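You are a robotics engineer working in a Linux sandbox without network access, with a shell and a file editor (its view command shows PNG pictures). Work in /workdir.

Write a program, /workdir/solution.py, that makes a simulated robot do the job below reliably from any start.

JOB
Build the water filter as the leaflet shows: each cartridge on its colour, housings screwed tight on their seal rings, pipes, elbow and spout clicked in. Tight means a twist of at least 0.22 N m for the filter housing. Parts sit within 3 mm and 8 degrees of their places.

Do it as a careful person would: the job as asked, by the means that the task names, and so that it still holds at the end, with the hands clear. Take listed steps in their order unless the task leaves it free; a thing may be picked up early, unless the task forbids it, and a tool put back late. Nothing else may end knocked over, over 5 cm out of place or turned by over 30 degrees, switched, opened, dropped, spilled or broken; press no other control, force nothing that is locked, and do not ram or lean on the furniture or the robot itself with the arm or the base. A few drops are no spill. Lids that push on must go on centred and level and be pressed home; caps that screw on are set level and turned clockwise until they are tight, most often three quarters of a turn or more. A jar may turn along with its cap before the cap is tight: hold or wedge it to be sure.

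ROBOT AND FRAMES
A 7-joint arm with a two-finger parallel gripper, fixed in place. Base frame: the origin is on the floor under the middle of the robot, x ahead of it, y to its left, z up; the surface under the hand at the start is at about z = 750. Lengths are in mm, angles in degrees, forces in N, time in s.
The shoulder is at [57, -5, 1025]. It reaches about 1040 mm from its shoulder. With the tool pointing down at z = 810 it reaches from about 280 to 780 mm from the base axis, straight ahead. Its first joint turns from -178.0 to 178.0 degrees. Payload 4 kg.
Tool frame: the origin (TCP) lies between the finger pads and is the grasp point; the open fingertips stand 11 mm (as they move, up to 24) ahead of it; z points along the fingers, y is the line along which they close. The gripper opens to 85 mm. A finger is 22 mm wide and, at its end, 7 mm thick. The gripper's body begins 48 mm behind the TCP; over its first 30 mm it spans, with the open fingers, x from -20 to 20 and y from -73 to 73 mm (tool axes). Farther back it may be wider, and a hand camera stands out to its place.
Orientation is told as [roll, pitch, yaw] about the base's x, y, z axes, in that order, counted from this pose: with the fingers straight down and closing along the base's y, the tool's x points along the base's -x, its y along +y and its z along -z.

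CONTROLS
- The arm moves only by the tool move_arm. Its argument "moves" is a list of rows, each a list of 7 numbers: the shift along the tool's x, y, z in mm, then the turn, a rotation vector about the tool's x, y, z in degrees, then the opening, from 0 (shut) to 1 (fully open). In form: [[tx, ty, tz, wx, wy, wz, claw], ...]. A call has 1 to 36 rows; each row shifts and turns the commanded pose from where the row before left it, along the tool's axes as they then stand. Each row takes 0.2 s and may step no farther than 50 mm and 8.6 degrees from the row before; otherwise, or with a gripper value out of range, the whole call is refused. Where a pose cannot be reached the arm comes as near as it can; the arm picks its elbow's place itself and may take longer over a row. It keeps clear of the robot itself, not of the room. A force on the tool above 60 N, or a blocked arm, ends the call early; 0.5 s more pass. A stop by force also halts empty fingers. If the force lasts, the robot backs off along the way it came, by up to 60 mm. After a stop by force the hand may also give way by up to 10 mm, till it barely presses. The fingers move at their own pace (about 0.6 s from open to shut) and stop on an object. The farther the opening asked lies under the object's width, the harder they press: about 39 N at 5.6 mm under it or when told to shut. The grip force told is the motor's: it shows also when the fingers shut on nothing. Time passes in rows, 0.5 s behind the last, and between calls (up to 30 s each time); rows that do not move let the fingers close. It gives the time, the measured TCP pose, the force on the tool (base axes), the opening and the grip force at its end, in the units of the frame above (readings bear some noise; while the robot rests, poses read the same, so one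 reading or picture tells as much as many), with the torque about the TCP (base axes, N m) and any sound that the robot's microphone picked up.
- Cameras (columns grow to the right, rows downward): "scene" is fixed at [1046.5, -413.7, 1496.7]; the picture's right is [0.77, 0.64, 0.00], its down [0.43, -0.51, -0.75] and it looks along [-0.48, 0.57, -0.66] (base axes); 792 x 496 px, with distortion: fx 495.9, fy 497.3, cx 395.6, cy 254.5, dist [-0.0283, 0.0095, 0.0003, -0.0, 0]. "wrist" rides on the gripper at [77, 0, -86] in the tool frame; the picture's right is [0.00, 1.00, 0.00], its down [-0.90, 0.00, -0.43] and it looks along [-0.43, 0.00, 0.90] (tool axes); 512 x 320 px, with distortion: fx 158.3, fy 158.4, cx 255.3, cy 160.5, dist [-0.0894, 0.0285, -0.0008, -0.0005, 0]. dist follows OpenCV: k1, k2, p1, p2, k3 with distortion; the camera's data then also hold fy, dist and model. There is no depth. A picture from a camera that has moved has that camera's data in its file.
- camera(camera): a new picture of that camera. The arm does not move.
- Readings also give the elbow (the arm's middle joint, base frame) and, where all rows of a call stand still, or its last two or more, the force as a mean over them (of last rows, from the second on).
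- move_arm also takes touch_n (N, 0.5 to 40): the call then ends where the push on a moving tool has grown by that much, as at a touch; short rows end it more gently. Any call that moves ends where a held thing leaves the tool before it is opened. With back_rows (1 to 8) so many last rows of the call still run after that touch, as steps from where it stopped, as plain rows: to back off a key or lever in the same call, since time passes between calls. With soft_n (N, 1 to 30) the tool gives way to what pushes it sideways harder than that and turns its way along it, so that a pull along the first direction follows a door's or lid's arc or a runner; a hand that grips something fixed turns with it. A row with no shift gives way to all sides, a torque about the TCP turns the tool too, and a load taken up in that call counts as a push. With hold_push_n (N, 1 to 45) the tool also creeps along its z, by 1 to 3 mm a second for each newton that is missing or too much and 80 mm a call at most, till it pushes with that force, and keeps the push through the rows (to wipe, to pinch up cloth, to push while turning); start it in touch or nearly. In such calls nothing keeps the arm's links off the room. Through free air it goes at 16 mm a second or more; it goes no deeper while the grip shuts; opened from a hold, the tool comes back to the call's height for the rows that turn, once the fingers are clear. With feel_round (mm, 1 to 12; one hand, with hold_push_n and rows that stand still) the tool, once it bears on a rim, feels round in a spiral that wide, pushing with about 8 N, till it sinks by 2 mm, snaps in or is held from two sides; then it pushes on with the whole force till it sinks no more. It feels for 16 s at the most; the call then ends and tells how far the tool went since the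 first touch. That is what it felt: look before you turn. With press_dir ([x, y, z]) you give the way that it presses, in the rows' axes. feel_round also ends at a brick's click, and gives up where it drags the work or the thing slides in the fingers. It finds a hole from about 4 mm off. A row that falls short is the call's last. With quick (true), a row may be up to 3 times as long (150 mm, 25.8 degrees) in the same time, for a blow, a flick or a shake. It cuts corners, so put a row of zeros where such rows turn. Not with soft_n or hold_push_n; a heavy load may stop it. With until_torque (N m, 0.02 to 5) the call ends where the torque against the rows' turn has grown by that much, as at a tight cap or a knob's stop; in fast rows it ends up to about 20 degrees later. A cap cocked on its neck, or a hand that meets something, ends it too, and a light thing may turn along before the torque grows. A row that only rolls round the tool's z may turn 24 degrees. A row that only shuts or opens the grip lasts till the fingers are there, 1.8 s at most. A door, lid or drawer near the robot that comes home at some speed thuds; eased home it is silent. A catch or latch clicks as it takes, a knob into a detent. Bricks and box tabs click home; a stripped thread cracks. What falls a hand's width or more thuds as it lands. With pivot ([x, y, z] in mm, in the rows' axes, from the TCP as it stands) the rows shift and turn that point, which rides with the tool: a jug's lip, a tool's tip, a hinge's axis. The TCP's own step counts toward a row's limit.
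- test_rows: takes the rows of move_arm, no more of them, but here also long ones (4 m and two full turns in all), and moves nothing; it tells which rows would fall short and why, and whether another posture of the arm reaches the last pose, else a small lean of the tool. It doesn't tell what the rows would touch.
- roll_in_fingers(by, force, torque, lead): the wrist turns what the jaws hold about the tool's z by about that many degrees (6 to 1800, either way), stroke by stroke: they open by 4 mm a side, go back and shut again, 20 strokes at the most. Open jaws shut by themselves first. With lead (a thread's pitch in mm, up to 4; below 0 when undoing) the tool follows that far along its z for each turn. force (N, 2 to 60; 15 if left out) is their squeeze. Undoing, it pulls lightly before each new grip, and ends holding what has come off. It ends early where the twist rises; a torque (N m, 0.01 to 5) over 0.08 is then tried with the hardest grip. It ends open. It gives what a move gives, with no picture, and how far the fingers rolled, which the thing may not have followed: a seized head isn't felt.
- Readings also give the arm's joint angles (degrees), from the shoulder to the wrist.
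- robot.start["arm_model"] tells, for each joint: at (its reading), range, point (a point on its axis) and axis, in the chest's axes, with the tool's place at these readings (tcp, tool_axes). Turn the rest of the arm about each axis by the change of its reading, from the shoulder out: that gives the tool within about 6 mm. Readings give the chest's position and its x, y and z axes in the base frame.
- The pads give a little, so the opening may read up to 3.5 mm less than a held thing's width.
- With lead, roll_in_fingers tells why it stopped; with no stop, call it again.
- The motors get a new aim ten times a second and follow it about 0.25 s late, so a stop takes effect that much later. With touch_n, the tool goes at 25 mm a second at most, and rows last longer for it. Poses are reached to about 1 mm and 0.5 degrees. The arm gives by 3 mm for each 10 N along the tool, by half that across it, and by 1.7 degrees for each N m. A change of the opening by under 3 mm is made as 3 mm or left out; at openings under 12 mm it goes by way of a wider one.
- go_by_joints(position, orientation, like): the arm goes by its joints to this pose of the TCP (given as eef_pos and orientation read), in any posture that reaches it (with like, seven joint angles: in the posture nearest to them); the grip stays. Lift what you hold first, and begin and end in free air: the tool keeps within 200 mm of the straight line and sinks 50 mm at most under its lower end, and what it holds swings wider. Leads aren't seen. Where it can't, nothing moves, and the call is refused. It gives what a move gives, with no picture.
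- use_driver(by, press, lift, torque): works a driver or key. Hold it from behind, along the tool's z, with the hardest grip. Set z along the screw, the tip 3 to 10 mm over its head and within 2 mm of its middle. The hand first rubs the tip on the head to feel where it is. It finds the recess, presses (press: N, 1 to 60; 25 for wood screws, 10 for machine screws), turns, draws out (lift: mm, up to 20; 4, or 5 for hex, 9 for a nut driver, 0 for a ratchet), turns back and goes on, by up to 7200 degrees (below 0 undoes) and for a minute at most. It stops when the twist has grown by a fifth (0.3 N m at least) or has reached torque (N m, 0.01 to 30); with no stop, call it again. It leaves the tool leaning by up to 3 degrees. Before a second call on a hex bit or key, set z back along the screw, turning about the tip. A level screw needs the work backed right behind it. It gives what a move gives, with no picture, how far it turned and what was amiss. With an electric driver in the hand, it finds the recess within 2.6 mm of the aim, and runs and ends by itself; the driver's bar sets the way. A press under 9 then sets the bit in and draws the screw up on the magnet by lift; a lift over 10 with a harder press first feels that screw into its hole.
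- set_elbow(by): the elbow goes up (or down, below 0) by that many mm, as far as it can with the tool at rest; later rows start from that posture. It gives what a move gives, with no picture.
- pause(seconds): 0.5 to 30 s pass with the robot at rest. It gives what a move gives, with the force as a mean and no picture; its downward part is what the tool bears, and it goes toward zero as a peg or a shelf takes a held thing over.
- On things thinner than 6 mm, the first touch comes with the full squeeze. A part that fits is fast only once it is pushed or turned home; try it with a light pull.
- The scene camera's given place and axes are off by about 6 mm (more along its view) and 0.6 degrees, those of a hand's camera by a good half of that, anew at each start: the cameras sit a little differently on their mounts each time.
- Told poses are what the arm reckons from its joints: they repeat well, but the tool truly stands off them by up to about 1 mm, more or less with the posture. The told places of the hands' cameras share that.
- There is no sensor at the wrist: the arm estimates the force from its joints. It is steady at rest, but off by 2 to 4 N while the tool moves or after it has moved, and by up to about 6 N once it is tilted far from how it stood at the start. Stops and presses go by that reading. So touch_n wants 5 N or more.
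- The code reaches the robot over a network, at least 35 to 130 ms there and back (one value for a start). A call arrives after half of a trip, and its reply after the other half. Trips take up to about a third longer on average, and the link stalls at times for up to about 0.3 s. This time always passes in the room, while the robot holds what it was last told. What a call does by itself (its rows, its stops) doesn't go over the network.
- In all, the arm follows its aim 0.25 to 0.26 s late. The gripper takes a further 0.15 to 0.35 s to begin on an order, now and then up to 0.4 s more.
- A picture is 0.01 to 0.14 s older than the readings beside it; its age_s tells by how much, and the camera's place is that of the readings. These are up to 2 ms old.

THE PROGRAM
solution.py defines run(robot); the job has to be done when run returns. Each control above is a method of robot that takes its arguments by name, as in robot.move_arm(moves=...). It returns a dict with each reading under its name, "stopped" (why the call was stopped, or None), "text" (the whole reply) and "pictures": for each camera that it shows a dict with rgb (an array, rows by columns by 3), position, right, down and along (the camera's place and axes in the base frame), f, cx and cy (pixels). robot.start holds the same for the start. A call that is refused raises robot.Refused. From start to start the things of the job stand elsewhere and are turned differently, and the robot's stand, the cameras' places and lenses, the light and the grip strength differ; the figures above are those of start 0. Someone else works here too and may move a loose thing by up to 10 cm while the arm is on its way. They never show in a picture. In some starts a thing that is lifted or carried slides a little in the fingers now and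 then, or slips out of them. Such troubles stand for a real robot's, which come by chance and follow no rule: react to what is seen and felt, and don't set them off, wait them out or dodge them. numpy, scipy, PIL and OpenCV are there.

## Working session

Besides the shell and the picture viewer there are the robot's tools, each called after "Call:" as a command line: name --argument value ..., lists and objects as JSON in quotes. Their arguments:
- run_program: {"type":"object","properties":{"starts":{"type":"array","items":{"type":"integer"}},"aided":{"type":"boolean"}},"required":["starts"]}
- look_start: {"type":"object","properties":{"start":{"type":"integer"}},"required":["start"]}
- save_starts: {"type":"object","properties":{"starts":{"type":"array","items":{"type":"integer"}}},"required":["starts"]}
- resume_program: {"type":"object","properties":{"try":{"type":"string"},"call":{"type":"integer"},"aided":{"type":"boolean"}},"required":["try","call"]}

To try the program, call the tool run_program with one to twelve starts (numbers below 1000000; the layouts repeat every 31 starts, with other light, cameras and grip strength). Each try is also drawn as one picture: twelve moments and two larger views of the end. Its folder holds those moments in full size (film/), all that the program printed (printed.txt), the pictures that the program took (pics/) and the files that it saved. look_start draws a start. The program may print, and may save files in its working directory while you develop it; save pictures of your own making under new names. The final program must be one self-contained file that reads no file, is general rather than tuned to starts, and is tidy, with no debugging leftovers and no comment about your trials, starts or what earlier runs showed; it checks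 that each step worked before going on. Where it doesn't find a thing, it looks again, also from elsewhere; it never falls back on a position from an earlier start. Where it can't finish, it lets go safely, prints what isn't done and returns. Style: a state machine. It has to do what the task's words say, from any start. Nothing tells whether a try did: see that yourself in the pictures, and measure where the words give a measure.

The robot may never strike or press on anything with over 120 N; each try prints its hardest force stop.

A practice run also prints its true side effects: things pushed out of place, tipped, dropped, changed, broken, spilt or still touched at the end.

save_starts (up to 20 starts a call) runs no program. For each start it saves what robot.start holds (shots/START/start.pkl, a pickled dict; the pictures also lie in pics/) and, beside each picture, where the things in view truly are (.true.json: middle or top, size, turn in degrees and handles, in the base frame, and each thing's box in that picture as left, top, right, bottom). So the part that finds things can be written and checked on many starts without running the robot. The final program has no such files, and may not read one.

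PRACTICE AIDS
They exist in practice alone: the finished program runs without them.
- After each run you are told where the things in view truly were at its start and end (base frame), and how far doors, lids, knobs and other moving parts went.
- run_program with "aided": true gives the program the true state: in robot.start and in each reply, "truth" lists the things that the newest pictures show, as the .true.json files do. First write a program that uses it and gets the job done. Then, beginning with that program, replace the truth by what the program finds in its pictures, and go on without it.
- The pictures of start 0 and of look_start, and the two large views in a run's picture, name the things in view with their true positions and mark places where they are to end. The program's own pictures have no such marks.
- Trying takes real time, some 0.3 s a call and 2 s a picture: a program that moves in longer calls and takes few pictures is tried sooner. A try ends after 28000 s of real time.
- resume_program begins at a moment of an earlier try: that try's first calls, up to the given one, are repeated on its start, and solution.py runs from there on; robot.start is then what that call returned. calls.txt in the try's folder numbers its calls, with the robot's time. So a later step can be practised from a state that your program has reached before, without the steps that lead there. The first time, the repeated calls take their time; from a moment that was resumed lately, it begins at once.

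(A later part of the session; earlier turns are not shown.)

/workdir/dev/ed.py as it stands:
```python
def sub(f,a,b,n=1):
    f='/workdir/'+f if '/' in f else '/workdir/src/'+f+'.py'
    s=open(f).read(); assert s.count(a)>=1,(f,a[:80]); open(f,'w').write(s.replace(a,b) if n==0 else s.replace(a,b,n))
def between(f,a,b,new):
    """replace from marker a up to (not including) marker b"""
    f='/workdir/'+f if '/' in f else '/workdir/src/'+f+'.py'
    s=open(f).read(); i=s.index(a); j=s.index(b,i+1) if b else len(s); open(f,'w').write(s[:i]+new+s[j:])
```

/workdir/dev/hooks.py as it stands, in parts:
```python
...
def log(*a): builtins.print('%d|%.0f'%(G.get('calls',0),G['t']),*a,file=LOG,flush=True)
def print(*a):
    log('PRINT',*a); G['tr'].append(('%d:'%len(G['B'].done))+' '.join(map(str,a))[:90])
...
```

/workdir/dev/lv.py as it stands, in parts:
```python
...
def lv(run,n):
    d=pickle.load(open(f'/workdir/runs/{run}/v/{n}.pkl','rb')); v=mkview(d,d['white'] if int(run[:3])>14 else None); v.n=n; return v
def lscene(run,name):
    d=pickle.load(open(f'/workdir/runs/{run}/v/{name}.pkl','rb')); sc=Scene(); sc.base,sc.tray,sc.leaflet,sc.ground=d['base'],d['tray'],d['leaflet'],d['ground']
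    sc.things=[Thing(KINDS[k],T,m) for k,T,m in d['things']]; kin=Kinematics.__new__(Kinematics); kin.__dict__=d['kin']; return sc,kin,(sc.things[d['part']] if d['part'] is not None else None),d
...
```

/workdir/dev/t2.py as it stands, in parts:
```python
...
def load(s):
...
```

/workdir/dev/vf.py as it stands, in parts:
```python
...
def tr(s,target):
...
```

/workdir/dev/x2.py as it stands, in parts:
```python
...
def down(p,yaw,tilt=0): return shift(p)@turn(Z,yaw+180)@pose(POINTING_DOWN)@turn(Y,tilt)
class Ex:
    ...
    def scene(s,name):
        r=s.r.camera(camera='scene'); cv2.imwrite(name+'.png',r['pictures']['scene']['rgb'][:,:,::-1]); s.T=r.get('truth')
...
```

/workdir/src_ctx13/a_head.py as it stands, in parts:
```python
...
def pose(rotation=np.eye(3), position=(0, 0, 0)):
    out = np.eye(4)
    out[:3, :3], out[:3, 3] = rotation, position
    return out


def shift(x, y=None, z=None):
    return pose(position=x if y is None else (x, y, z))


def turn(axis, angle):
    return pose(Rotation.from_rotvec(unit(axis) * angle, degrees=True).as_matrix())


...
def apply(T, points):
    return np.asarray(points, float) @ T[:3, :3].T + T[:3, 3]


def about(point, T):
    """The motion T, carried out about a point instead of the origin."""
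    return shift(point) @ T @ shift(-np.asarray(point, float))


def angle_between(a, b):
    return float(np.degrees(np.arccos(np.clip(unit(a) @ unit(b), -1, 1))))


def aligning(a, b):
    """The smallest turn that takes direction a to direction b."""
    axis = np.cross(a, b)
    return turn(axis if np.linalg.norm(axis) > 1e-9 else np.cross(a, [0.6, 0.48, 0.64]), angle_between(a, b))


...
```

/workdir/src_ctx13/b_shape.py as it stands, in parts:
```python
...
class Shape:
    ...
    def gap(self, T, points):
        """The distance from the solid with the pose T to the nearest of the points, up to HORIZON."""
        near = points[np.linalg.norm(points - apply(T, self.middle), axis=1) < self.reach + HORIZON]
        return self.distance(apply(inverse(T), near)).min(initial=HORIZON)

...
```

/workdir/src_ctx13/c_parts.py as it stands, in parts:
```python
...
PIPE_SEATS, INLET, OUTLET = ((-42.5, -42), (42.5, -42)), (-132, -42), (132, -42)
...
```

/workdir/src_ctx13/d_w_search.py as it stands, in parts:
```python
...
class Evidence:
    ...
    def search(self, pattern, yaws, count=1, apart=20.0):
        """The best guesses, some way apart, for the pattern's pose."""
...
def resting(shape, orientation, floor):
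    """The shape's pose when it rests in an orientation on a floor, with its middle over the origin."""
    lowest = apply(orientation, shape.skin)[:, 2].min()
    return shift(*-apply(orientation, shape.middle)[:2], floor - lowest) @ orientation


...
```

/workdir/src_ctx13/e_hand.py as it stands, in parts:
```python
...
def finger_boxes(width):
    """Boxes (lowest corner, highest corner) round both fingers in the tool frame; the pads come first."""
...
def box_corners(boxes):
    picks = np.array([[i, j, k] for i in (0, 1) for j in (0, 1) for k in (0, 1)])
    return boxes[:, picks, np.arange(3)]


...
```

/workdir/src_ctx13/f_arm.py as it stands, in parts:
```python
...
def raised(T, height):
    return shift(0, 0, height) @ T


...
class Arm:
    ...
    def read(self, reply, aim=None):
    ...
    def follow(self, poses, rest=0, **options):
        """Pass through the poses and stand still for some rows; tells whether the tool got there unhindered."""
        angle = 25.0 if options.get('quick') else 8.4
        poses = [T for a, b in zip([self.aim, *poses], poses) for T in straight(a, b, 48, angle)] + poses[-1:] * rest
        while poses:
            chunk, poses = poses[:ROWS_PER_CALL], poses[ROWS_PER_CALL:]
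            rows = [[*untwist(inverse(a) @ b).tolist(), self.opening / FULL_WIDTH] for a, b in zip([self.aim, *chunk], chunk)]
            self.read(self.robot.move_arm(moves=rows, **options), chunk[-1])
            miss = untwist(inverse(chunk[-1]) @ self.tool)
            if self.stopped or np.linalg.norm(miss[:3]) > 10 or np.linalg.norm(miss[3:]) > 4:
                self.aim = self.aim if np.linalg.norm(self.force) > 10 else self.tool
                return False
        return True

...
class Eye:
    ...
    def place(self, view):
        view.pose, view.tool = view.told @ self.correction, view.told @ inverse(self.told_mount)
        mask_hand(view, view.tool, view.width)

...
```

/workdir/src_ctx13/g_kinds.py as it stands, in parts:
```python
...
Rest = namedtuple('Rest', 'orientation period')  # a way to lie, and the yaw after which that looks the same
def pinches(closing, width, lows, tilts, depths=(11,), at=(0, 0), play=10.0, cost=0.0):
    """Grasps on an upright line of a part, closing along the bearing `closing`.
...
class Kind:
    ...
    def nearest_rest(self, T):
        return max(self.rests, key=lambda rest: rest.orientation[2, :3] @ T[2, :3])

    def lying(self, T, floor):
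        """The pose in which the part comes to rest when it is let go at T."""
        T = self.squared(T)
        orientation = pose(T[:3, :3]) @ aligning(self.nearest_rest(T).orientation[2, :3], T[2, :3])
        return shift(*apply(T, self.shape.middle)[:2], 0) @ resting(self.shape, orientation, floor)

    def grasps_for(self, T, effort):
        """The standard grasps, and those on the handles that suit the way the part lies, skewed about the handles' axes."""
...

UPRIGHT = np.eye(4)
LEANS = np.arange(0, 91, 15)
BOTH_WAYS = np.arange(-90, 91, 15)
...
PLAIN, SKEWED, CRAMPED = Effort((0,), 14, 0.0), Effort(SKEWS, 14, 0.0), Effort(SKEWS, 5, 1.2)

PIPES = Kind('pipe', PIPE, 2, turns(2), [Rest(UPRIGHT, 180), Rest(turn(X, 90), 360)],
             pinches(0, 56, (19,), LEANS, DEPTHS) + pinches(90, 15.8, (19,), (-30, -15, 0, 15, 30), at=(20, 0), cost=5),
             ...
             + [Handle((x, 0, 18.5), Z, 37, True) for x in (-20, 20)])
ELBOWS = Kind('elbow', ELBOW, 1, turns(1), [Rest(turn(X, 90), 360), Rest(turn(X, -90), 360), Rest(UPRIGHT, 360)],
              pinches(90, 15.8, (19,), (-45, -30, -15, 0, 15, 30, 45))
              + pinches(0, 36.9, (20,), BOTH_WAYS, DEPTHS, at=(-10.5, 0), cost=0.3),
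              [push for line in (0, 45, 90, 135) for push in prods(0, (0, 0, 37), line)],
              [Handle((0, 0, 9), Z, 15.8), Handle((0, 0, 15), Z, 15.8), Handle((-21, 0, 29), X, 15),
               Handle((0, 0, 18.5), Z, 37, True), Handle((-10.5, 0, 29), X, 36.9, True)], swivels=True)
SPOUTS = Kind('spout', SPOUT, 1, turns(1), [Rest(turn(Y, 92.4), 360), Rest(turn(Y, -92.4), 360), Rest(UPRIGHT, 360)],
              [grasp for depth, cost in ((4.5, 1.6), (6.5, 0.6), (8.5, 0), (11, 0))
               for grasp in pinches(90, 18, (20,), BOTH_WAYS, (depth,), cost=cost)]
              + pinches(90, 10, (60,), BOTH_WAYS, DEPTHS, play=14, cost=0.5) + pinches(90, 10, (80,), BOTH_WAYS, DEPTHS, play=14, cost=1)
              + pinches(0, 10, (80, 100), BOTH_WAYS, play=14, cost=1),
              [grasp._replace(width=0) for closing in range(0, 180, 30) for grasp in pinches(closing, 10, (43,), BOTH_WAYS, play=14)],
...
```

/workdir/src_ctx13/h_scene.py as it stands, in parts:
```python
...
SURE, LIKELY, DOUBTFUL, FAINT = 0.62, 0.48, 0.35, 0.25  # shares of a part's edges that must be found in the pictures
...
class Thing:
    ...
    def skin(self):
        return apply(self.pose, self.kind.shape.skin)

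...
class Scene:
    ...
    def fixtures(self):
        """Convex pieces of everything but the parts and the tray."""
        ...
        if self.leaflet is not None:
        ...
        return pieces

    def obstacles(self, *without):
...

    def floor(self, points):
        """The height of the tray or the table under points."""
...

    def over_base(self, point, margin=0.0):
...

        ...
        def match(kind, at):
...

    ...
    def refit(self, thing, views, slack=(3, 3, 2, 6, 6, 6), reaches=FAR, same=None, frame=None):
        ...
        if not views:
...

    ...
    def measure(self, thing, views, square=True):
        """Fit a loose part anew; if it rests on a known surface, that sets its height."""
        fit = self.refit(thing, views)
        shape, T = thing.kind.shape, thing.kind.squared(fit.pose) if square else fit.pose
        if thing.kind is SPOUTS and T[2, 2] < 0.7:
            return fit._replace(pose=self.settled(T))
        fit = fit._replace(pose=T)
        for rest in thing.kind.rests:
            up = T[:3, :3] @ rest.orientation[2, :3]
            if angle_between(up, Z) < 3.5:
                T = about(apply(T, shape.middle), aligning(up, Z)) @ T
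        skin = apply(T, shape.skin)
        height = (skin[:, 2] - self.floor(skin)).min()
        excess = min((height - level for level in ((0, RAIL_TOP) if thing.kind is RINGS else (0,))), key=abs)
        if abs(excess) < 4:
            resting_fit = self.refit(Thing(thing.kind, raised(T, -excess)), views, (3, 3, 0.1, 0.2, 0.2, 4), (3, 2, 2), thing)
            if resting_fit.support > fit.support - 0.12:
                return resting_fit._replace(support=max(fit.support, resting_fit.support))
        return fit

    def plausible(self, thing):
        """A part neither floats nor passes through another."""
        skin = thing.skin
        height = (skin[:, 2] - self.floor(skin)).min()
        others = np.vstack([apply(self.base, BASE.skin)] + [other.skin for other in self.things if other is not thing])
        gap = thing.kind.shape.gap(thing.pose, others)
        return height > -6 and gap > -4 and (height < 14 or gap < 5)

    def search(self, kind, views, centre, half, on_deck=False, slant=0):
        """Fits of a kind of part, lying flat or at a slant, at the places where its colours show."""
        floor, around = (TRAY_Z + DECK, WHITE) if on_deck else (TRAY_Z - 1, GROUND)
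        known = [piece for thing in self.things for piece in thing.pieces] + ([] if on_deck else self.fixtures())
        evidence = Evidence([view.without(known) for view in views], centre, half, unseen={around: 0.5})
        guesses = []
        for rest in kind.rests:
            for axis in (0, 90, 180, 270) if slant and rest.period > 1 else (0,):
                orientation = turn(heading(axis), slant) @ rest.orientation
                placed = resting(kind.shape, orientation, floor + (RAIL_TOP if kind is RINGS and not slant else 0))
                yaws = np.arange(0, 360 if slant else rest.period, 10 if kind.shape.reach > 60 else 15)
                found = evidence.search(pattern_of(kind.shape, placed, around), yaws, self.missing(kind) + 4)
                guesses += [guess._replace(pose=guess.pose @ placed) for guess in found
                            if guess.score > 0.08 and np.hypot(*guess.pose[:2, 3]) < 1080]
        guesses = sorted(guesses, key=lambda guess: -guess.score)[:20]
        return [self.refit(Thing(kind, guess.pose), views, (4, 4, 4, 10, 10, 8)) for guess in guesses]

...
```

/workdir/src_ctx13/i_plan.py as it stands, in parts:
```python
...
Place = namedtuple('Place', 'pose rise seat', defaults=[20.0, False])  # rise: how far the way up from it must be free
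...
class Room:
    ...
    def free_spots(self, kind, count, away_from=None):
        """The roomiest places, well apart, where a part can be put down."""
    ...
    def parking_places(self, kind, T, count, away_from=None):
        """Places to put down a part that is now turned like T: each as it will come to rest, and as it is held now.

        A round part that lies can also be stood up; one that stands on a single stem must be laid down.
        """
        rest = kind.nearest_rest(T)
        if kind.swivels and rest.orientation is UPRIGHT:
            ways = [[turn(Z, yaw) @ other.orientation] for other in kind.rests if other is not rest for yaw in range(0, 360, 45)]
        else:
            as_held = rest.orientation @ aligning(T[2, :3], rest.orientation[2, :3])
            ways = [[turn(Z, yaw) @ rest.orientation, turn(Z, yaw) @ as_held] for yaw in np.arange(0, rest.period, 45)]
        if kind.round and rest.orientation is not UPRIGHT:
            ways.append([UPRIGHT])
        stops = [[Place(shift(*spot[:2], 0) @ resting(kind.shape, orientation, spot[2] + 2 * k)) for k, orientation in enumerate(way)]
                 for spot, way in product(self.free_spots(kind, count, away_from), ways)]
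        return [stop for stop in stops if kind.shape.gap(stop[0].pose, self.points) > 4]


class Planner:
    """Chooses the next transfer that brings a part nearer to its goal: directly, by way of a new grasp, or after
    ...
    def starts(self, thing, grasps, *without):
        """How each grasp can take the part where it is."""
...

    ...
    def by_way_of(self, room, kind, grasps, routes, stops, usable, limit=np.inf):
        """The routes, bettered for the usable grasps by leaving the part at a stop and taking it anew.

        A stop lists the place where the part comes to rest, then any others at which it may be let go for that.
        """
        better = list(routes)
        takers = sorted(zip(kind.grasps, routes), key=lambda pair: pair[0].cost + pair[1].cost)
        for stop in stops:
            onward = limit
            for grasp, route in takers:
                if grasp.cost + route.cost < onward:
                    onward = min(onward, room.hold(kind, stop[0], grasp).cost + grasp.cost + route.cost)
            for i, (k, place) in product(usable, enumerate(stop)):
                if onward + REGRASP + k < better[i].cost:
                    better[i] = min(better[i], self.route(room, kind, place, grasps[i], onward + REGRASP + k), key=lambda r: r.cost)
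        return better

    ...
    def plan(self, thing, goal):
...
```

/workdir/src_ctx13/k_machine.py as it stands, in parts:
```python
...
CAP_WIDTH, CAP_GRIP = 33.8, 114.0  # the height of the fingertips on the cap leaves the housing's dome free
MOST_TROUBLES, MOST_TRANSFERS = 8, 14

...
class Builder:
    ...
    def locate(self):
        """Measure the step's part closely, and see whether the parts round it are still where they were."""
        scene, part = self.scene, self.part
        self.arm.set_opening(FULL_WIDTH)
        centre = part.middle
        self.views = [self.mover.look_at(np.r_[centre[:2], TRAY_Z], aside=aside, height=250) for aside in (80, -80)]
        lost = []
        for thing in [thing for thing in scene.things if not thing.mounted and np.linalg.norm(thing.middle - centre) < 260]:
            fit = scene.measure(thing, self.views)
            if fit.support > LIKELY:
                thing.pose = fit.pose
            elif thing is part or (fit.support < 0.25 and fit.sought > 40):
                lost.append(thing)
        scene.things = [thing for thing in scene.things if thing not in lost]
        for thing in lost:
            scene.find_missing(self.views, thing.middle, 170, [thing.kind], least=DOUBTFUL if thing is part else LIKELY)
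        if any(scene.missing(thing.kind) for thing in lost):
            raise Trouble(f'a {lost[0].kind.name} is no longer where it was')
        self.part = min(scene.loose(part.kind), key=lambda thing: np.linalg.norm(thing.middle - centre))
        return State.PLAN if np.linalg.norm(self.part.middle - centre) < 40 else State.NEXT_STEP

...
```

View /workdir/dev/z.png

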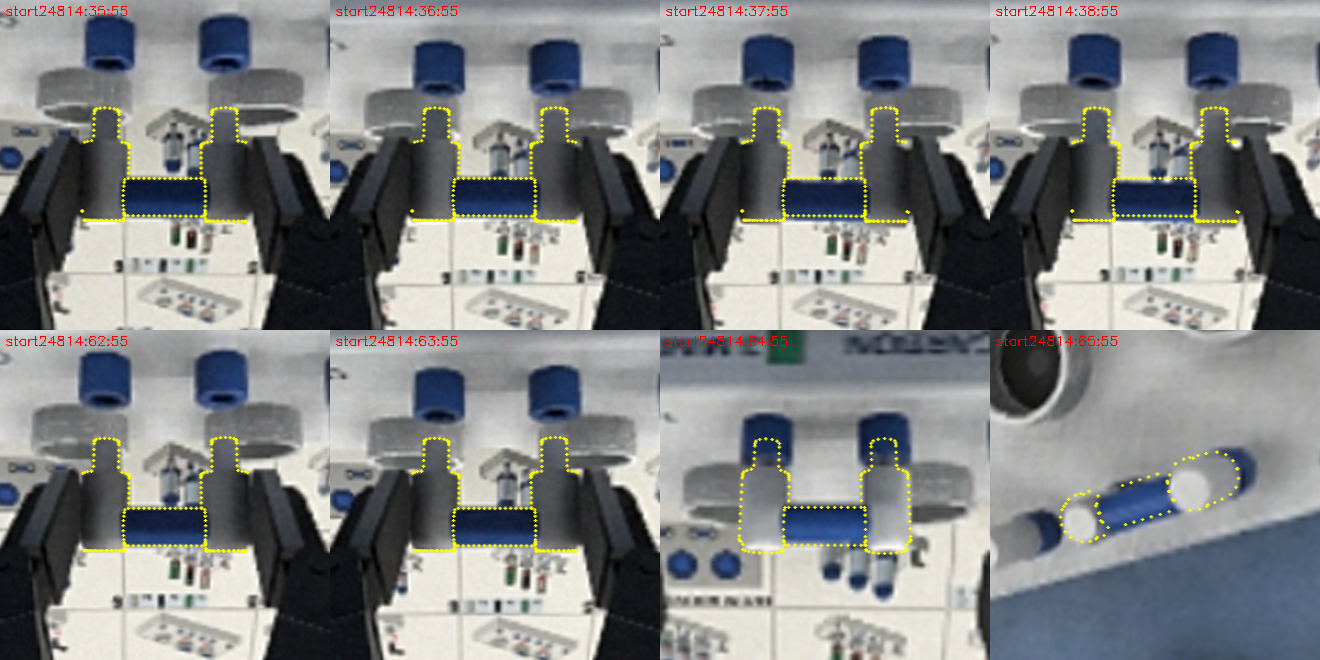

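```bash
cd /workdir && cat > /tmp/a.py <<'E'
import sys,json,glob
for s in range(0,31,2):
    for f in glob.glob(f'/workdir/shots/{s}/pics/*scene*.true.json'):
        d=json.load(open(f)); d=d if isinstance(d,list) else d.get('things',d)
        for t in d:
            if 'elbow' in json.dumps(t): print(s,{k:v for k,v in t.items() if k not in('box',)})
E
python3 /tmp/a.py | cut -c1-220; python3 dev/lv.py 4 032_start24801:40:32 031_start218:40:32 031_start243:45:32 032_start24815:109:32
```

```text
0 {'name': 'inlet elbow', 'centre': [375.0, 466.0, 763.0], 'size': [37.0, 16.0, 37.0], 'yaw': 71.0, 'tilt': 90, 'foot_top_z': [755.0, 771.0]}
2 {'name': 'inlet elbow', 'centre': [271.0, 515.0, 763.0], 'size': [37.0, 16.0, 37.0], 'yaw': -160.0, 'tilt': 90, 'foot_top_z': [755.0, 771.0]}
4 {'name': 'inlet elbow', 'centre': [318.0, 298.0, 763.0], 'size': [37.0, 16.0, 37.0], 'yaw': 167.0, 'tilt': 90, 'foot_top_z': [755.0, 771.0]}
6 {'name': 'inlet elbow', 'centre': [350.0, 584.0, 766.0], 'size': [37.0, 16.0, 37.0], 'yaw': 55.0, 'tilt': 102, 'foot_top_z': [753.0, 778.0]}
8 {'name': 'inlet elbow', 'centre': [350.0, 489.0, 763.0], 'size': [37.0, 16.0, 37.0], 'yaw': 130.0, 'tilt': 90, 'foot_top_z': [755.0, 771.0]}
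10 {'name': 'inlet elbow', 'centre': [303.0, 238.0, 763.0], 'size': [37.0, 16.0, 37.0], 'yaw': 74.0, 'tilt': 90, 'foot_top_z': [755.0, 771.0]}
12 {'name': 'inlet elbow', 'centre': [236.0, 334.0, 765.0], 'size': [37.0, 16.0, 37.0], 'yaw': 125.0, 'tilt': 101, 'foot_top_z': [753.0, 777.0]}
14 {'name': 'inlet elbow', 'centre': [126.0, 537.0, 758.0], 'size': [37.0, 16.0, 37.0], 'yaw': -99.0, 'tilt': 90, 'foot_top_z': [750.0, 766.0]}
16 {'name': 'inlet elbow', 'centre': [364.0, 569.0, 765.0], 'size': [37.0, 16.0, 37.0], 'yaw': 93.0, 'tilt': 90, 'foot_top_z': [747.0, 783.0]}
18 {'name': 'inlet elbow', 'centre': [278.0, 572.0, 763.0], 'size': [37.0, 16.0, 37.0], 'yaw': 138.0, 'tilt': 90, 'foot_top_z': [755.0, 771.0]}
20 {'name': 'inlet elbow', 'centre': [300.0, 659.0, 763.0], 'size': [37.0, 16.0, 37.0], 'yaw': -145.0, 'tilt': 115, 'foot_top_z': [747.0, 779.0]}
22 {'name': 'inlet elbow', 'centre': [296.0, 376.0, 758.0], 'size': [37.0, 16.0, 37.0], 'yaw': -57.0, 'tilt': 90, 'foot_top_z': [750.0, 766.0]}
24 {'name': 'inlet elbow', 'centre': [305.0, 465.0, 763.0], 'size': [37.0, 16.0, 37.0], 'yaw': -144.0, 'tilt': 115, 'foot_top_z': [747.0, 779.0]}
26 {'name': 'inlet elbow', 'centre': [132.0, 406.0, 763.0], 'size': [37.0, 16.0, 37.0], 'yaw': -165.0, 'tilt': 90, 'foot_top_z': [755.0, 771.0]}
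28 {'name': 'inlet elbow', 'centre': [303.0, 615.0, 768.0], 'size': [37.0, 16.0, 37.0], 'yaw': 138.0, 'tilt': 85, 'foot_top_z': [753.0, 783.0]}
30 {'name': 'inlet elbow', 'centre': [336.0, 346.0, 763.0], 'size': [37.0, 16.0, 37.0], 'yaw': -159.0, 'tilt': 90, 'foot_top_z': [755.0, 771.0]}
```

View /workdir/dev/z.png

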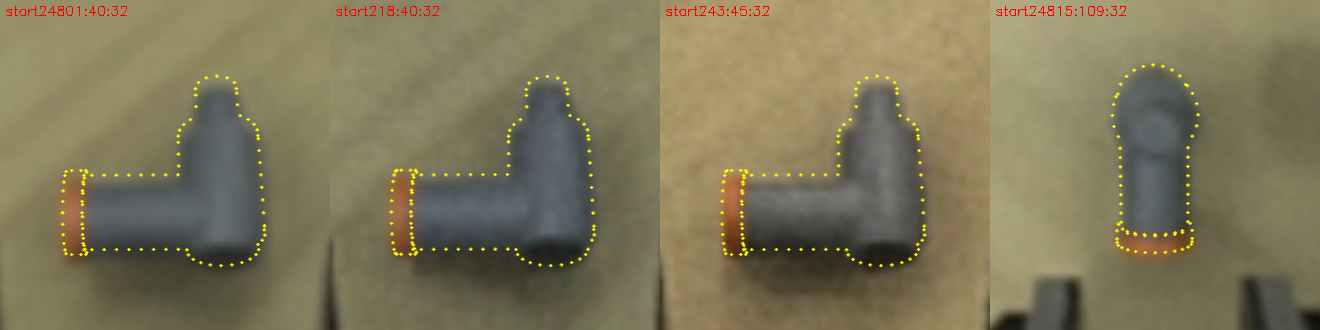

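```bash
cd /workdir && cat > dev/t34.py <<'E'
exec(open('/workdir/dev/lv.py').read().split("if __name__")[0])
import re,os
for f in sorted(glob.glob('/workdir/runs/02[46]*/log.txt')+glob.glob('/workdir/runs/03[12]*/log.txt')):
    run=f.split('/')[3]; st=v=None
    for l in open(f):
        if '   . ' in l: continue
        m=re.match(r'\d+\|\d+ ([A-Z_]+) \d',l)
        if m: st=m[1]
        if ' view ' in l: v=int(l.split()[-1])
        m=re.search(r'measure (elbow|pipe) ([\d.]+)/\d+ .* at \[(.*?)\] up \[(.*?)\]',l)
        if m and st=='PICK' and os.path.exists(f'/workdir/runs/{run}/v/plan{v-1}.pkl'):
            u=np.array(eval(m[4])); t=np.degrees(np.arccos(min(1,max(abs(u[1]),abs(u[2]))/np.linalg.norm(u))))
            if not 0.8<t<16 or abs(u[2])>.8: continue
            sc,kin,part,d=lscene(run,f'plan{v-1}')
            if part.kind.name!=m[1]: continue
            V=[lv(run,n) for n in (v-2,v-1,v)]
            fit=sc.refit(part,V); T=fit.pose; sh=part.kind.shape
            rest=max(part.kind.rests+[Rest(turn(X,-90),1)],key=lambda r:r.orientation[2,:3]@T[2,:3]); up=T[:3,:3]@rest.orientation[2,:3]
            F=about(apply(T,sh.middle),aligning(up,Z))@T; skin=apply(F,sh.skin); ex=(skin[:,2]-sc.floor(skin)).min(); F=raised(F,-ex)
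            r=sc.refit(Thing(part.kind,F),V,(3,3,.1,.2,.2,4),(3,2,2),part)
            print(run[4:],v,m[1],'tilt %.1f gap %.1f flatgap %.1f ex %.1f free %.2f flat %.2f'%(angle_between(up,Z),sh.gap(T,sc.obstacles(part)),sh.gap(r.pose,sc.obstacles(part)),ex,fit.support,r.support),flush=True)
E
python3 dev/t34.py
```

```text
start158 42 elbow tilt 10.5 gap 3.7 flatgap -1.9 ex 3.7 free 0.83 flat 0.78
start159 35 elbow tilt 4.4 gap 14.8 flatgap 14.7 ex 0.8 free 0.85 flat 0.78
start159 59 elbow tilt 5.8 gap 20.0 flatgap 20.0 ex 1.0 free 0.92 flat 0.91
start165 40 elbow tilt 4.7 gap 20.0 flatgap 20.0 ex -1.6 free 0.92 flat 0.93
start166 40 elbow tilt 4.5 gap 20.0 flatgap 20.0 ex -1.2 free 0.95 flat 0.94
start167 55 elbow tilt 10.5 gap 0.7 flatgap -1.9 ex 3.2 free 0.90 flat 0.71
start167 60 elbow tilt 3.9 gap 20.0 flatgap 20.0 ex -1.3 free 0.95 flat 0.94
start168 40 elbow tilt 13.8 gap 1.5 flatgap -3.2 ex 1.8 free 0.86 flat 0.81
start187 40 elbow tilt 5.2 gap 20.0 flatgap 20.0 ex -1.5 free 0.93 flat 0.92
start196 35 elbow tilt 5.2 gap 19.1 flatgap 19.2 ex 1.5 free 0.83 flat 0.81
start196 40 elbow tilt 4.5 gap 20.0 flatgap 20.0 ex -1.4 free 0.95 flat 0.90
start201 35 elbow tilt 4.9 gap 14.0 flatgap 13.8 ex 0.0 free 0.90 flat 0.87
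start204 69 elbow tilt 8.7 gap 20.0 flatgap 20.0 ex 1.4 free 0.86 flat 0.78
start204 74 elbow tilt 3.9 gap 20.0 flatgap 20.0 ex -1.5 free 0.90 flat 0.88
start206 53 elbow tilt 5.2 gap 20.0 flatgap 20.0 ex -1.3 free 0.89 flat 0.86
start209 40 elbow tilt 4.5 gap 20.0 flatgap 20.0 ex -1.1 free 0.89 flat 0.92
start211 35 elbow tilt 6.4 gap 9.2 flatgap 9.5 ex 1.5 free 0.84 flat 0.83
start215 45 elbow tilt 3.7 gap 20.0 flatgap 20.0 ex -1.3 free 0.94 flat 0.94
start216 40 elbow tilt 5.5 gap 20.0 flatgap 20.0 ex -0.6 free 0.82 flat 0.84
start218 40 elbow tilt 4.7 gap 20.0 flatgap 20.0 ex -1.2 free 0.94 flat 0.94
start220 42 elbow tilt 6.3 gap 1.8 flatgap -2.0 ex 2.6 free 0.85 flat 0.84
start227 45 elbow tilt 4.3 gap 20.0 flatgap 20.0 ex -1.4 free 0.90 flat 0.91
start230 35 elbow tilt 12.5 gap 1.6 flatgap -2.9 ex 3.5 free 0.89 flat 0.78
start233 42 elbow tilt 3.4 gap 20.0 flatgap 20.0 ex 0.4 free 0.57 flat 0.57
start233 47 elbow tilt 5.5 gap 20.0 flatgap 20.0 ex 0.4 free 0.94 flat 0.95
start238 35 elbow tilt 5.7 gap 13.6 flatgap 12.5 ex 2.4 free 0.84 flat 0.77
start243 45 elbow tilt 5.2 gap 20.0 flatgap 20.0 ex -1.1 free 0.92 flat 0.91
start12470 115 elbow tilt 4.8 gap 10.3 flatgap 10.2 ex 1.0 free 0.85 flat 0.81
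start24801 40 elbow tilt 5.9 gap 20.0 flatgap 20.0 ex -2.1 free 0.95 flat 0.90
start24801 65 elbow tilt 6.1 gap 20.0 flatgap 20.0 ex 0.6 free 0.88 flat 0.88
start24802 48 pipe tilt 7.8 gap 20.0 flatgap 20.0 ex 0.8 free 0.75 flat 0.80
start24805 40 elbow tilt 11.6 gap 1.2 flatgap -2.7 ex 3.7 free 0.79 flat 0.67
start24805 45 elbow tilt 5.3 gap 20.0 flatgap 20.0 ex -1.1 free 0.93 flat 0.93
start24806 48 pipe tilt 8.7 gap 20.0 flatgap 20.0 ex 1.6 free 0.89 flat 0.85
start24806 58 elbow tilt 15.1 gap 1.4 flatgap -2.8 ex 2.2 free 0.83 flat 0.74
start24809 67 elbow tilt 5.1 gap 16.8 flatgap 16.5 ex 2.0 free 0.81 flat 0.81
start24809 83 elbow tilt 4.5 gap 15.1 flatgap 15.0 ex 1.1 free 0.84 flat 0.82
start24812 55 elbow tilt 11.5 gap 2.1 flatgap -1.9 ex 3.2 free 0.91 flat 0.73
start24812 70 elbow tilt 10.5 gap 2.2 flatgap -2.6 ex 2.4 free 0.84 flat 0.79
start24814 27 pipe tilt 11.2 gap 2.3 flatgap -2.8 ex 5.7 free 0.89 flat 0.68
start24814 28 pipe tilt 13.1 gap 2.9 flatgap -2.8 ex 5.4 free 0.85 flat 0.71
start24815 35 elbow tilt 3.9 gap 14.6 flatgap 14.4 ex 0.3 free 0.93 flat 0.90
start24815 80 elbow tilt 8.6 gap 20.0 flatgap 20.0 ex 2.2 free 0.45 flat 0.47
start24815 114 elbow tilt 8.6 gap 20.0 flatgap 20.0 ex 1.2 free 0.51 flat 0.52
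start24815 115 elbow tilt 7.9 gap 20.0 flatgap 20.0 ex 1.0 free 0.51 flat 0.55
start24815 187 elbow tilt 4.7 gap 20.0 flatgap 20.0 ex 1.6 free 0.93 flat 0.93
start24815 203 elbow tilt 6.2 gap 20.0 flatgap 20.0 ex 0.6 free 0.97 flat 0.93
start24817 40 elbow tilt 4.2 gap 20.0 flatgap 20.0 ex -1.1 free 0.95 flat 0.92
start24821 35 elbow tilt 8.5 gap 12.7 flatgap 12.3 ex 2.6 free 0.85 flat 0.79
```

```bash
cd /workdir && cat > /tmp/e.py <<'E'
exec(open('/workdir/dev/ed.py').read())
sub('g_kinds',"UPRIGHT = np.eye(4)\n","UPRIGHT, UPSIDE_DOWN = np.eye(4), turn(X, 180)\n")
sub('g_kinds',"[Rest(UPRIGHT, 180), Rest(turn(X, 90), 360)],","[Rest(UPRIGHT, 180), Rest(turn(X, 90), 360), Rest(UPSIDE_DOWN, 180)],")
sub('g_kinds',"Rest(turn(X, -90), 360), Rest(UPRIGHT, 360)],\n              pinches(90, 15.8","Rest(turn(X, -90), 360), Rest(UPRIGHT, 360), Rest(UPSIDE_DOWN, 360)],\n              pinches(90, 15.8")
between('i_plan',"        A round part that lies can also be stood up;","        if kind.round and rest.orientation is not UPRIGHT:",
'''        A round part that lies can also be stood up, and one on its head laid down; one on a single stem must be laid down.
        """
        rest, ways = kind.nearest_rest(T), []
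        topples = kind.swivels and rest.orientation is UPRIGHT
        if not topples:
            as_held = rest.orientation @ aligning(T[2, :3], rest.orientation[2, :3])
            ways += [[turn(Z, yaw) @ rest.orientation, turn(Z, yaw) @ as_held] for yaw in np.arange(0, rest.period, 45)]
        if topples or rest.orientation is UPSIDE_DOWN:
            sides = [other.orientation for other in kind.rests if abs(other.orientation[2, 2]) < 0.5]
            ways += [[turn(Z, yaw) @ side] for side in sides for yaw in range(0, 360, 45)]
''')
sub('h_scene','''        for rest in thing.kind.rests:
            up = T[:3, :3] @ rest.orientation[2, :3]
            if angle_between(up, Z) < 3.5:
''','''        may_lean = shape.gap(T, self.obstacles(thing)) < 6
        for rest in thing.kind.rests:
            up = T[:3, :3] @ rest.orientation[2, :3]
            if angle_between(up, Z) < (3.5 if may_lean else 12):
''')
sub('h_scene','''    def plausible(self, thing):''','''    def reconsider(self, thing, views):
        """Measure a part; if it fits only fairly well, try the other ways in which it may have come to rest."""
        fit = self.measure(thing, views)
        if fit.support < 0.75 and thing.kind is not SPOUTS:
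            rivals = self.search(thing.kind, views, thing.middle, 130, self.over_base(thing.middle), same=thing)
            rival = max(rivals, key=lambda each: each.proof, default=fit)
            if rival.support > fit.support + 0.15 and rival.proof > max(fit.proof, LIKELY):
                thing.pose = rival.pose
                return self.measure(thing, views)
        return fit

    def plausible(self, thing):''')
sub('h_scene',"on_deck=False, slant=0):\n        \"\"\"Fits of a kind of part, lying flat or at a slant, at the places where its colours show.\"\"\"",
 "on_deck=False, slant=0, same=None):\n        \"\"\"Fits of a kind of part, lying flat or at a slant, where its colours show; `same` is the part, if it is known.\"\"\"")
sub('h_scene',"known = [piece for thing in self.things for piece in thing.pieces] + ([] if on_deck else self.fixtures())",
 "known = [piece for thing in self.things if thing is not same for piece in thing.pieces] + ([] if on_deck else self.fixtures())")
sub('h_scene',"views, (4, 4, 4, 10, 10, 8)) for guess","views, (4, 4, 4, 10, 10, 8), same=same) for guess")
sub('k_machine',"            fit = scene.measure(thing, self.views)\n            if fit.support > LIKELY:","            fit = scene.reconsider(thing, self.views) if thing is part else scene.measure(thing, self.views)\n            if fit.support > LIKELY:")
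sub('f_arm',"self.aim if np.linalg.norm(self.force) > 10 else self.tool","self.aim if np.linalg.norm(self.force) > 7 else self.tool")
sub('k_machine',"MOST_TROUBLES, MOST_TRANSFERS = 8, 14","MOST_TROUBLES, MOST_TRANSFERS = 10, 24")
E
python3 /tmp/e.py; cat dev/ed.py; sed -n '/def parking_places/,/return \[stop/p' src/i_plan.py
cat > dev/t35.py <<'E'
exec(open('/workdir/dev/lv.py').read().split("if __name__")[0])
for run,v in (('032_start24815',73),('032_start24815',79),('032_start24815',113),('032_start24802',86),('032_start24802',81),('032_start24801',80)):
    sc,kin,part,d=lscene(run,f'plan{v}'); V=[lv(run,n) for n in (v-1,v)]; t=time.time()
    fit=sc.reconsider(part,V); part.pose=fit.pose; print(run,v,'%.2f'%fit.support,fit.pose[2,:3],part.middle,'%.1fs'%(time.time()-t))
    at=INLET if part.kind is ELBOWS else PIPE_SEATS[1]; goal=Place(sc.base@shift(*at,38.3),27,True); pl=Planner(sc,kin)
    for k in range(4):
        t=time.time(); tr=pl.plan(part,goal)
        if tr.thing is None: print('   NONE'); break
        A=tr.thing.pose@tr.twin@tr.grasp.pose; B=tr.place.pose@tr.grasp.pose
        print('   ',tr.thing.kind.name,'seat' if tr.place.seat else 'park','cost %.1f w%d gc%.1f lean %d>%d'%(tr.cost,tr.grasp.width,tr.grasp.cost,angle_between(A[:3,2],-Z),angle_between(B[:3,2],-Z)),tr.place.pose[2,:3],'%.1fs'%(time.time()-t))
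        if tr.place.seat: break
        tr.thing.pose=tr.thing.kind.lying(tr.place.pose,sc.floor(tr.place.pose[:3,3]))
E
python3 dev/t35.py
```

```text
def sub(f,a,b,n=1):
    f='/workdir/'+f if '/' in f else '/workdir/src/'+f+'.py'
    s=open(f).read(); assert s.count(a)>=1,(f,a[:80]); open(f,'w').write(s.replace(a,b) if n==0 else s.replace(a,b,n))
def between(f,a,b,new):
    """replace from marker a up to (not including) marker b"""
    f='/workdir/'+f if '/' in f else '/workdir/src/'+f+'.py'
    s=open(f).read(); i=s.index(a); j=s.index(b,i+1) if b else len(s); open(f,'w').write(s[:i]+new+s[j:])
    def parking_places(self, kind, T, count, away_from=None):
        """Places to put down a part that is now turned like T: each as it will come to rest, and as it is held now.

        A round part that lies can also be stood up, and one on its head laid down; one on a single stem must be laid down.
        """
        rest, ways = kind.nearest_rest(T), []
        topples = kind.swivels and rest.orientation is UPRIGHT
        if not topples:
            as_held = rest.orientation @ aligning(T[2, :3], rest.orientation[2, :3])
            ways += [[turn(Z, yaw) @ rest.orientation, turn(Z, yaw) @ as_held] for yaw in np.arange(0, rest.period, 45)]
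        if topples or rest.orientation is UPSIDE_DOWN:
            sides = [other.orientation for other in kind.rests if abs(other.orientation[2, 2]) < 0.5]
            ways += [[turn(Z, yaw) @ side] for side in sides for yaw in range(0, 360, 45)]
        if kind.round and rest.orientation is not UPRIGHT:
            ways.append([UPRIGHT])
        stops = [[Place(shift(*spot[:2], 0) @ resting(kind.shape, orientation, spot[2] + 2 * k)) for k, orientation in enumerate(way)]
                 for spot, way in product(self.free_spots(kind, count, away_from), ways)]
        return [stop for stop in stops if kind.shape.gap(stop[0].pose, self.points) > 4]
032_start24815 73 0.94 [ 0.  0. -1.] [170.55 684.01 768.22] 0.5s
    elbow park cost 21.1 w36 gc1.9 lean 0>0 [ 0.  0. -1.] 8.4s
    elbow park cost 21.0 w36 gc1.9 lean 0>0 [ 0.  0. -1.] 10.3s
    elbow park cost 21.0 w36 gc1.9 lean 0>0 [ 0.  0. -1.] 10.1s
    elbow park cost 21.0 w36 gc1.9 lean 0>0 [ 0.  0. -1.] 10.5s
032_start24815 79 0.95 [-0.  0. -1.] [103.14 614.21 768.24] 0.5s
    elbow park cost 21.2 w36 gc1.9 lean 0>0 [ 0.  0. -1.] 11.4s
    elbow park cost 21.0 w36 gc1.9 lean 0>0 [ 0.  0. -1.] 10.7s
    elbow park cost 21.0 w36 gc1.9 lean 0>0 [ 0.  0. -1.] 10.1s
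    elbow park cost 21.0 w36 gc1.9 lean 0>0 [ 0.  0. -1.] 10.3s
032_start24815 113 0.96 [-0. -0. -1.] [100.47 613.41 768.23] 0.5s
    elbow park cost 21.2 w36 gc1.9 lean 0>0 [ 0.  0. -1.] 9.7s
    elbow park cost 21.0 w36 gc1.9 lean 0>0 [ 0.  0. -1.] 9.6s
    elbow park cost 21.0 w36 gc1.9 lean 0>0 [ 0.  0. -1.] 9.7s
    elbow park cost 21.0 w36 gc1.9 lean 0>0 [ 0.  0. -1.] 9.6s
032_start24802 86 0.87 [-0.  0. -1.] [182.36 653.72 768.24] 0.1s
    pipe park cost 20.5 w56 gc1.4 lean 0>0 [ 0. -0. -1.] 3.3s
    pipe park cost 20.4 w56 gc1.4 lean 0>0 [ 0. -0. -1.] 2.7s
    pipe park cost 20.4 w56 gc1.4 lean 0>0 [ 0. -0. -1.] 2.7s
    pipe park cost 20.4 w56 gc1.4 lean 0>0 [ 0. -0. -1.] 2.7s
032_start24802 81 0.89 [ 0.  0. -1.] [163.27 691.83 768.24] 0.1s
    pipe park cost 20.6 w56 gc1.4 lean 0>0 [ 0.  0. -1.] 3.2s
    pipe park cost 20.4 w56 gc1.4 lean 0>0 [ 0. -0. -1.] 2.7s
    pipe park cost 20.4 w56 gc1.4 lean 0>0 [ 0. -0. -1.] 2.6s
    pipe park cost 20.4 w56 gc1.4 lean 0>0 [ 0. -0. -1.] 2.7s
032_start24801 80 0.90 [ 0.04 -0.64 -0.77] [678.81 547.49 767.71] 0.1s
   NONE
```

```bash
cd /workdir && cat > /tmp/a.py <<'E'
exec(open('/workdir/dev/lv.py').read().split("if __name__")[0])
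for run,v in (('032_start24815',113),('032_start24802',86)):
    sc,kin,part,d=lscene(run,f'plan{v}'); V=[lv(run,n) for n in (v-1,v)]
    part.pose=sc.reconsider(part,V).pose; pl=Planner(sc,kin); kind=part.kind
    gs=kind.grasps_for(part.pose,PLAIN); st=pl.starts(part,gs)
    for g,h in zip(gs,st):
        if h.twin is None: continue
        c=apply(g.pose,box_corners(finger_boxes(g.opening)).reshape(-1,3))
        print(kind.name,'w',g.width,'gc %.1f hc %.1f'%(g.cost,h.cost),'appr',g.pose[:3,2],'y range %.1f %.1f  zmax %.1f'%(c[:,1].min(),c[:,1].max(),c[:,2].max()))
E
python3 /tmp/a.py
```

```text
elbow w 15 gc 1.9 hc 0.5 appr [-0.26  0.    0.97] y range -61.8 61.7  zmax 33.1
elbow w 15 gc 1.4 hc 1.3 appr [-0.26  0.    0.97] y range -61.8 61.7  zmax 35.1
elbow w 15 gc 1.9 hc 0.4 appr [-0.  0.  1.] y range -61.8 61.7  zmax 33.1
elbow w 15 gc 1.9 hc 1.7 appr [-0.  0.  1.] y range -61.8 61.7  zmax 33.1
elbow w 15 gc 1.4 hc 1.1 appr [-0.  0.  1.] y range -61.8 61.7  zmax 35.1
elbow w 15 gc 1.4 hc 2.4 appr [-0.  0.  1.] y range -61.8 61.7  zmax 35.1
elbow w 15 gc 1.9 hc 3.3 appr [0.71 0.   0.71] y range -61.8 61.7  zmax 33.2
elbow w 15 gc 1.9 hc 1.7 appr [0.5  0.   0.87] y range -61.8 61.7  zmax 33.1
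elbow w 15 gc 1.4 hc 2.5 appr [0.5  0.   0.87] y range -61.8 61.7  zmax 35.1
elbow w 15 gc 1.9 hc 1.5 appr [0.26 0.   0.97] y range -61.8 61.7  zmax 33.1
elbow w 15 gc 1.9 hc 0.5 appr [0.26 0.   0.97] y range -61.8 61.7  zmax 33.1
elbow w 15 gc 1.4 hc 2.3 appr [0.26 0.   0.97] y range -61.8 61.7  zmax 35.1
elbow w 15 gc 1.4 hc 1.3 appr [0.26 0.   0.97] y range -61.8 61.7  zmax 35.1
elbow w 36.9 gc 1.9 hc 2.2 appr [-0.   -0.82  0.57] y range -13.1 100.1  zmax 32.7
elbow w 36.9 gc 1.4 hc 3.0 appr [-0.   -0.82  0.57] y range -13.8 99.3  zmax 34.7
elbow w 36.9 gc 1.9 hc 1.6 appr [-0.   -0.71  0.71] y range -14.6 89.7  zmax 32.5
elbow w 36.9 gc 1.4 hc 2.4 appr [-0.   -0.71  0.71] y range -14.6 89.7  zmax 34.5
elbow w 36.9 gc 1.9 hc 0.9 appr [-0.   -0.5   0.87] y range -15.8 69.3  zmax 32.3
elbow w 36.9 gc 1.4 hc 1.7 appr [-0.   -0.5   0.87] y range -14.6 70.5  zmax 34.3
elbow w 36.9 gc 1.9 hc 0.3 appr [-0.   -0.26  0.97] y range -13.1 47.0  zmax 32.2
elbow w 36.9 gc 1.9 hc 0.5 appr [-0.   -0.26  0.97] y range -13.1 47.0  zmax 32.2
elbow w 36.9 gc 1.4 hc 1.1 appr [-0.   -0.26  0.97] y range -10.9 49.2  zmax 34.2
elbow w 36.9 gc 1.4 hc 1.2 appr [-0.   -0.26  0.97] y range -10.9 49.2  zmax 34.2
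elbow w 36.9 gc 1.9 hc 0.2 appr [-0.  0.  1.] y range -20.0 20.0  zmax 32.1
elbow w 36.9 gc 1.9 hc 0.3 appr [-0.  0.  1.] y range -20.0 20.0  zmax 32.1
elbow w 36.9 gc 1.4 hc 1.0 appr [-0.  0.  1.] y range -20.0 20.0  zmax 34.1
elbow w 36.9 gc 1.4 hc 1.0 appr [-0.  0.  1.] y range -20.0 20.0  zmax 34.1
elbow w 36.9 gc 1.9 hc 2.2 appr [0.   0.82 0.57] y range -100.1 13.1  zmax 32.7
elbow w 36.9 gc 1.4 hc 3.0 appr [0.   0.82 0.57] y range -99.3 13.8  zmax 34.7
elbow w 36.9 gc 1.9 hc 1.6 appr [0.   0.71 0.71] y range -89.7 14.6  zmax 32.5
elbow w 36.9 gc 1.4 hc 2.4 appr [0.   0.71 0.71] y range -89.7 14.6  zmax 34.5
elbow w 36.9 gc 1.9 hc 0.9 appr [0.   0.5  0.87] y range -69.3 15.8  zmax 32.3
elbow w 36.9 gc 1.4 hc 1.7 appr [0.   0.5  0.87] y range -70.5 14.6  zmax 34.3
elbow w 36.9 gc 1.9 hc 0.3 appr [0.   0.26 0.97] y range -47.0 13.1  zmax 32.2
elbow w 36.9 gc 1.9 hc 0.5 appr [0.   0.26 0.97] y range -47.0 13.1  zmax 32.2
elbow w 36.9 gc 1.4 hc 1.1 appr [0.   0.26 0.97] y range -49.2 10.9  zmax 34.2
elbow w 36.9 gc 1.4 hc 1.2 appr [0.   0.26 0.97] y range -49.2 10.9  zmax 34.2
pipe w 56 gc 1.9 hc 2.0 appr [-0.   -0.82  0.57] y range -12.3 97.5  zmax 26.1
pipe w 56 gc 1.4 hc 2.0 appr [-0.   -0.82  0.57] y range -13.0 96.8  zmax 28.1
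pipe w 56 gc 1.9 hc 1.4 appr [-0.   -0.71  0.71] y range -13.9 87.5  zmax 25.8
pipe w 56 gc 1.4 hc 1.4 appr [-0.   -0.71  0.71] y range -13.9 87.5  zmax 27.8
pipe w 56 gc 1.9 hc 0.7 appr [-0.   -0.5   0.87] y range -15.3 67.8  zmax 25.4
pipe w 56 gc 1.4 hc 0.7 appr [-0.   -0.5   0.87] y range -14.1 68.9  zmax 27.4
pipe w 56 gc 1.9 hc 0.4 appr [-0.   -0.26  0.97] y range -12.8 46.2  zmax 25.2
pipe w 56 gc 1.9 hc 0.3 appr [-0.   -0.26  0.97] y range -12.8 46.2  zmax 25.2
pipe w 56 gc 1.4 hc 0.4 appr [-0.   -0.26  0.97] y range -10.6 48.4  zmax 27.2
pipe w 56 gc 1.4 hc 0.3 appr [-0.   -0.26  0.97] y range -10.6 48.4  zmax 27.2
pipe w 56 gc 1.9 hc 0.1 appr [-0. -0.  1.] y range -20.0 20.0  zmax 25.1
pipe w 56 gc 1.9 hc 0.1 appr [-0. -0.  1.] y range -20.0 20.0  zmax 25.1
pipe w 56 gc 1.4 hc 0.1 appr [-0. -0.  1.] y range -20.0 20.0  zmax 27.1
pipe w 56 gc 1.4 hc 0.1 appr [-0. -0.  1.] y range -20.0 20.0  zmax 27.1
pipe w 56 gc 1.9 hc 2.0 appr [0.   0.82 0.57] y range -97.5 12.3  zmax 26.1
pipe w 56 gc 1.4 hc 2.0 appr [0.   0.82 0.57] y range -96.8 13.0  zmax 28.1
pipe w 56 gc 1.9 hc 1.4 appr [0.   0.71 0.71] y range -87.5 13.9  zmax 25.8
pipe w 56 gc 1.4 hc 1.4 appr [0.   0.71 0.71] y range -87.5 13.9  zmax 27.8
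pipe w 56 gc 1.9 hc 0.7 appr [0.   0.5  0.87] y range -67.8 15.3  zmax 25.4
pipe w 56 gc 1.4 hc 0.7 appr [0.   0.5  0.87] y range -68.9 14.1  zmax 27.4
pipe w 56 gc 1.9 hc 0.4 appr [0.   0.26 0.97] y range -46.2 12.8  zmax 25.2
pipe w 56 gc 1.9 hc 0.2 appr [0.   0.26 0.97] y range -46.2 12.8  zmax 25.2
pipe w 56 gc 1.4 hc 0.4 appr [0.   0.26 0.97] y range -48.4 10.6  zmax 27.2
pipe w 56 gc 1.4 hc 0.3 appr [0.   0.26 0.97] y range -48.4 10.6  zmax 27.2
```

```bash
cd /workdir && cat > /tmp/e.py <<'E'
exec(open('/workdir/dev/ed.py').read())
between('i_plan',"        \"\"\"Places to put down a part that is now turned like T","        return [stop for stop in stops if",
'''        """Stops for a part that is now turned like T: each lists where it comes to rest, then where else it may be let go.

        A round part that lies can also be stood up, and one on its head laid down; one on a single stem must be laid down.
        """
        rest, ways = kind.nearest_rest(T), []
        topples = kind.swivels and rest.orientation is UPRIGHT
        if not topples:
            as_held = rest.orientation @ aligning(T[2, :3], rest.orientation[2, :3])
            ways += [(yaw, [(rest.orientation, 0), (as_held, 2)]) for yaw in np.arange(0, rest.period, 45)]
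        if topples or rest.orientation is UPSIDE_DOWN:
            sides = [other.orientation for other in kind.rests if abs(other.orientation[2, 2]) < 0.5]
            ways += [(yaw, [(side, 0), (side, 8)]) for side in sides for yaw in range(0, 360, 45)]
        if kind.round and rest.orientation is not UPRIGHT:
            ways.append((0, [(UPRIGHT, 0)]))
        stops = [[Place(shift(*spot[:2], 0) @ turn(Z, yaw) @ resting(kind.shape, orientation, spot[2] + drop)) for orientation, drop in way]
                 for spot, (yaw, way) in product(self.free_spots(kind, count, away_from), ways)]
''')
sub('i_plan','''        """The routes, bettered for the usable grasps by leaving the part at a stop and taking it anew.

        A stop lists the place where the part comes to rest, then any others at which it may be let go for that.
        """
''','''        """The routes, bettered for the usable grasps by leaving the part at a stop and taking it anew."""
''')
E
python3 /tmp/e.py; python3 dev/t35.py
```

```text
032_start24815 73 0.94 [ 0.  0. -1.] [170.55 684.01 768.22] 0.4s
    elbow park cost 17.3 w36 gc1.9 lean 55>34 [0. 1. 0.] 7.3s
    elbow seat cost 7.6 w36 gc1.4 lean 45>44 [-0.  0.  1.] 2.5s
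032_start24815 79 0.95 [-0.  0. -1.] [103.14 614.21 768.24] 0.4s
    elbow park cost 14.7 w36 gc1.9 lean 55>35 [ 0. -1.  0.] 9.4s
    elbow seat cost 5.0 w36 gc1.4 lean 59>29 [-0. -0.  1.] 2.5s
032_start24815 113 0.96 [-0. -0. -1.] [100.47 613.41 768.23] 0.4s
    elbow park cost 14.7 w36 gc1.9 lean 55>34 [ 0. -1.  0.] 8.7s
    elbow seat cost 5.0 w36 gc1.4 lean 59>29 [ 0. -0.  1.] 2.5s
032_start24802 86 0.87 [-0.  0. -1.] [182.36 653.72 768.24] 0.1s
    pipe park cost 12.5 w56 gc1.4 lean 55>34 [0. 1. 0.] 3.3s
    pipe seat cost 3.6 w56 gc1.1 lean 45>44 [-0. -0.  1.] 2.3s
032_start24802 81 0.89 [ 0.  0. -1.] [163.27 691.83 768.24] 0.1s
    pipe park cost 12.4 w56 gc1.4 lean 55>34 [0. 1. 0.] 3.4s
    pipe seat cost 3.6 w56 gc1.1 lean 45>44 [-0. -0.  1.] 2.3s
032_start24801 80 0.90 [ 0.04 -0.64 -0.77] [678.81 547.49 767.71] 0.1s
   NONE
```

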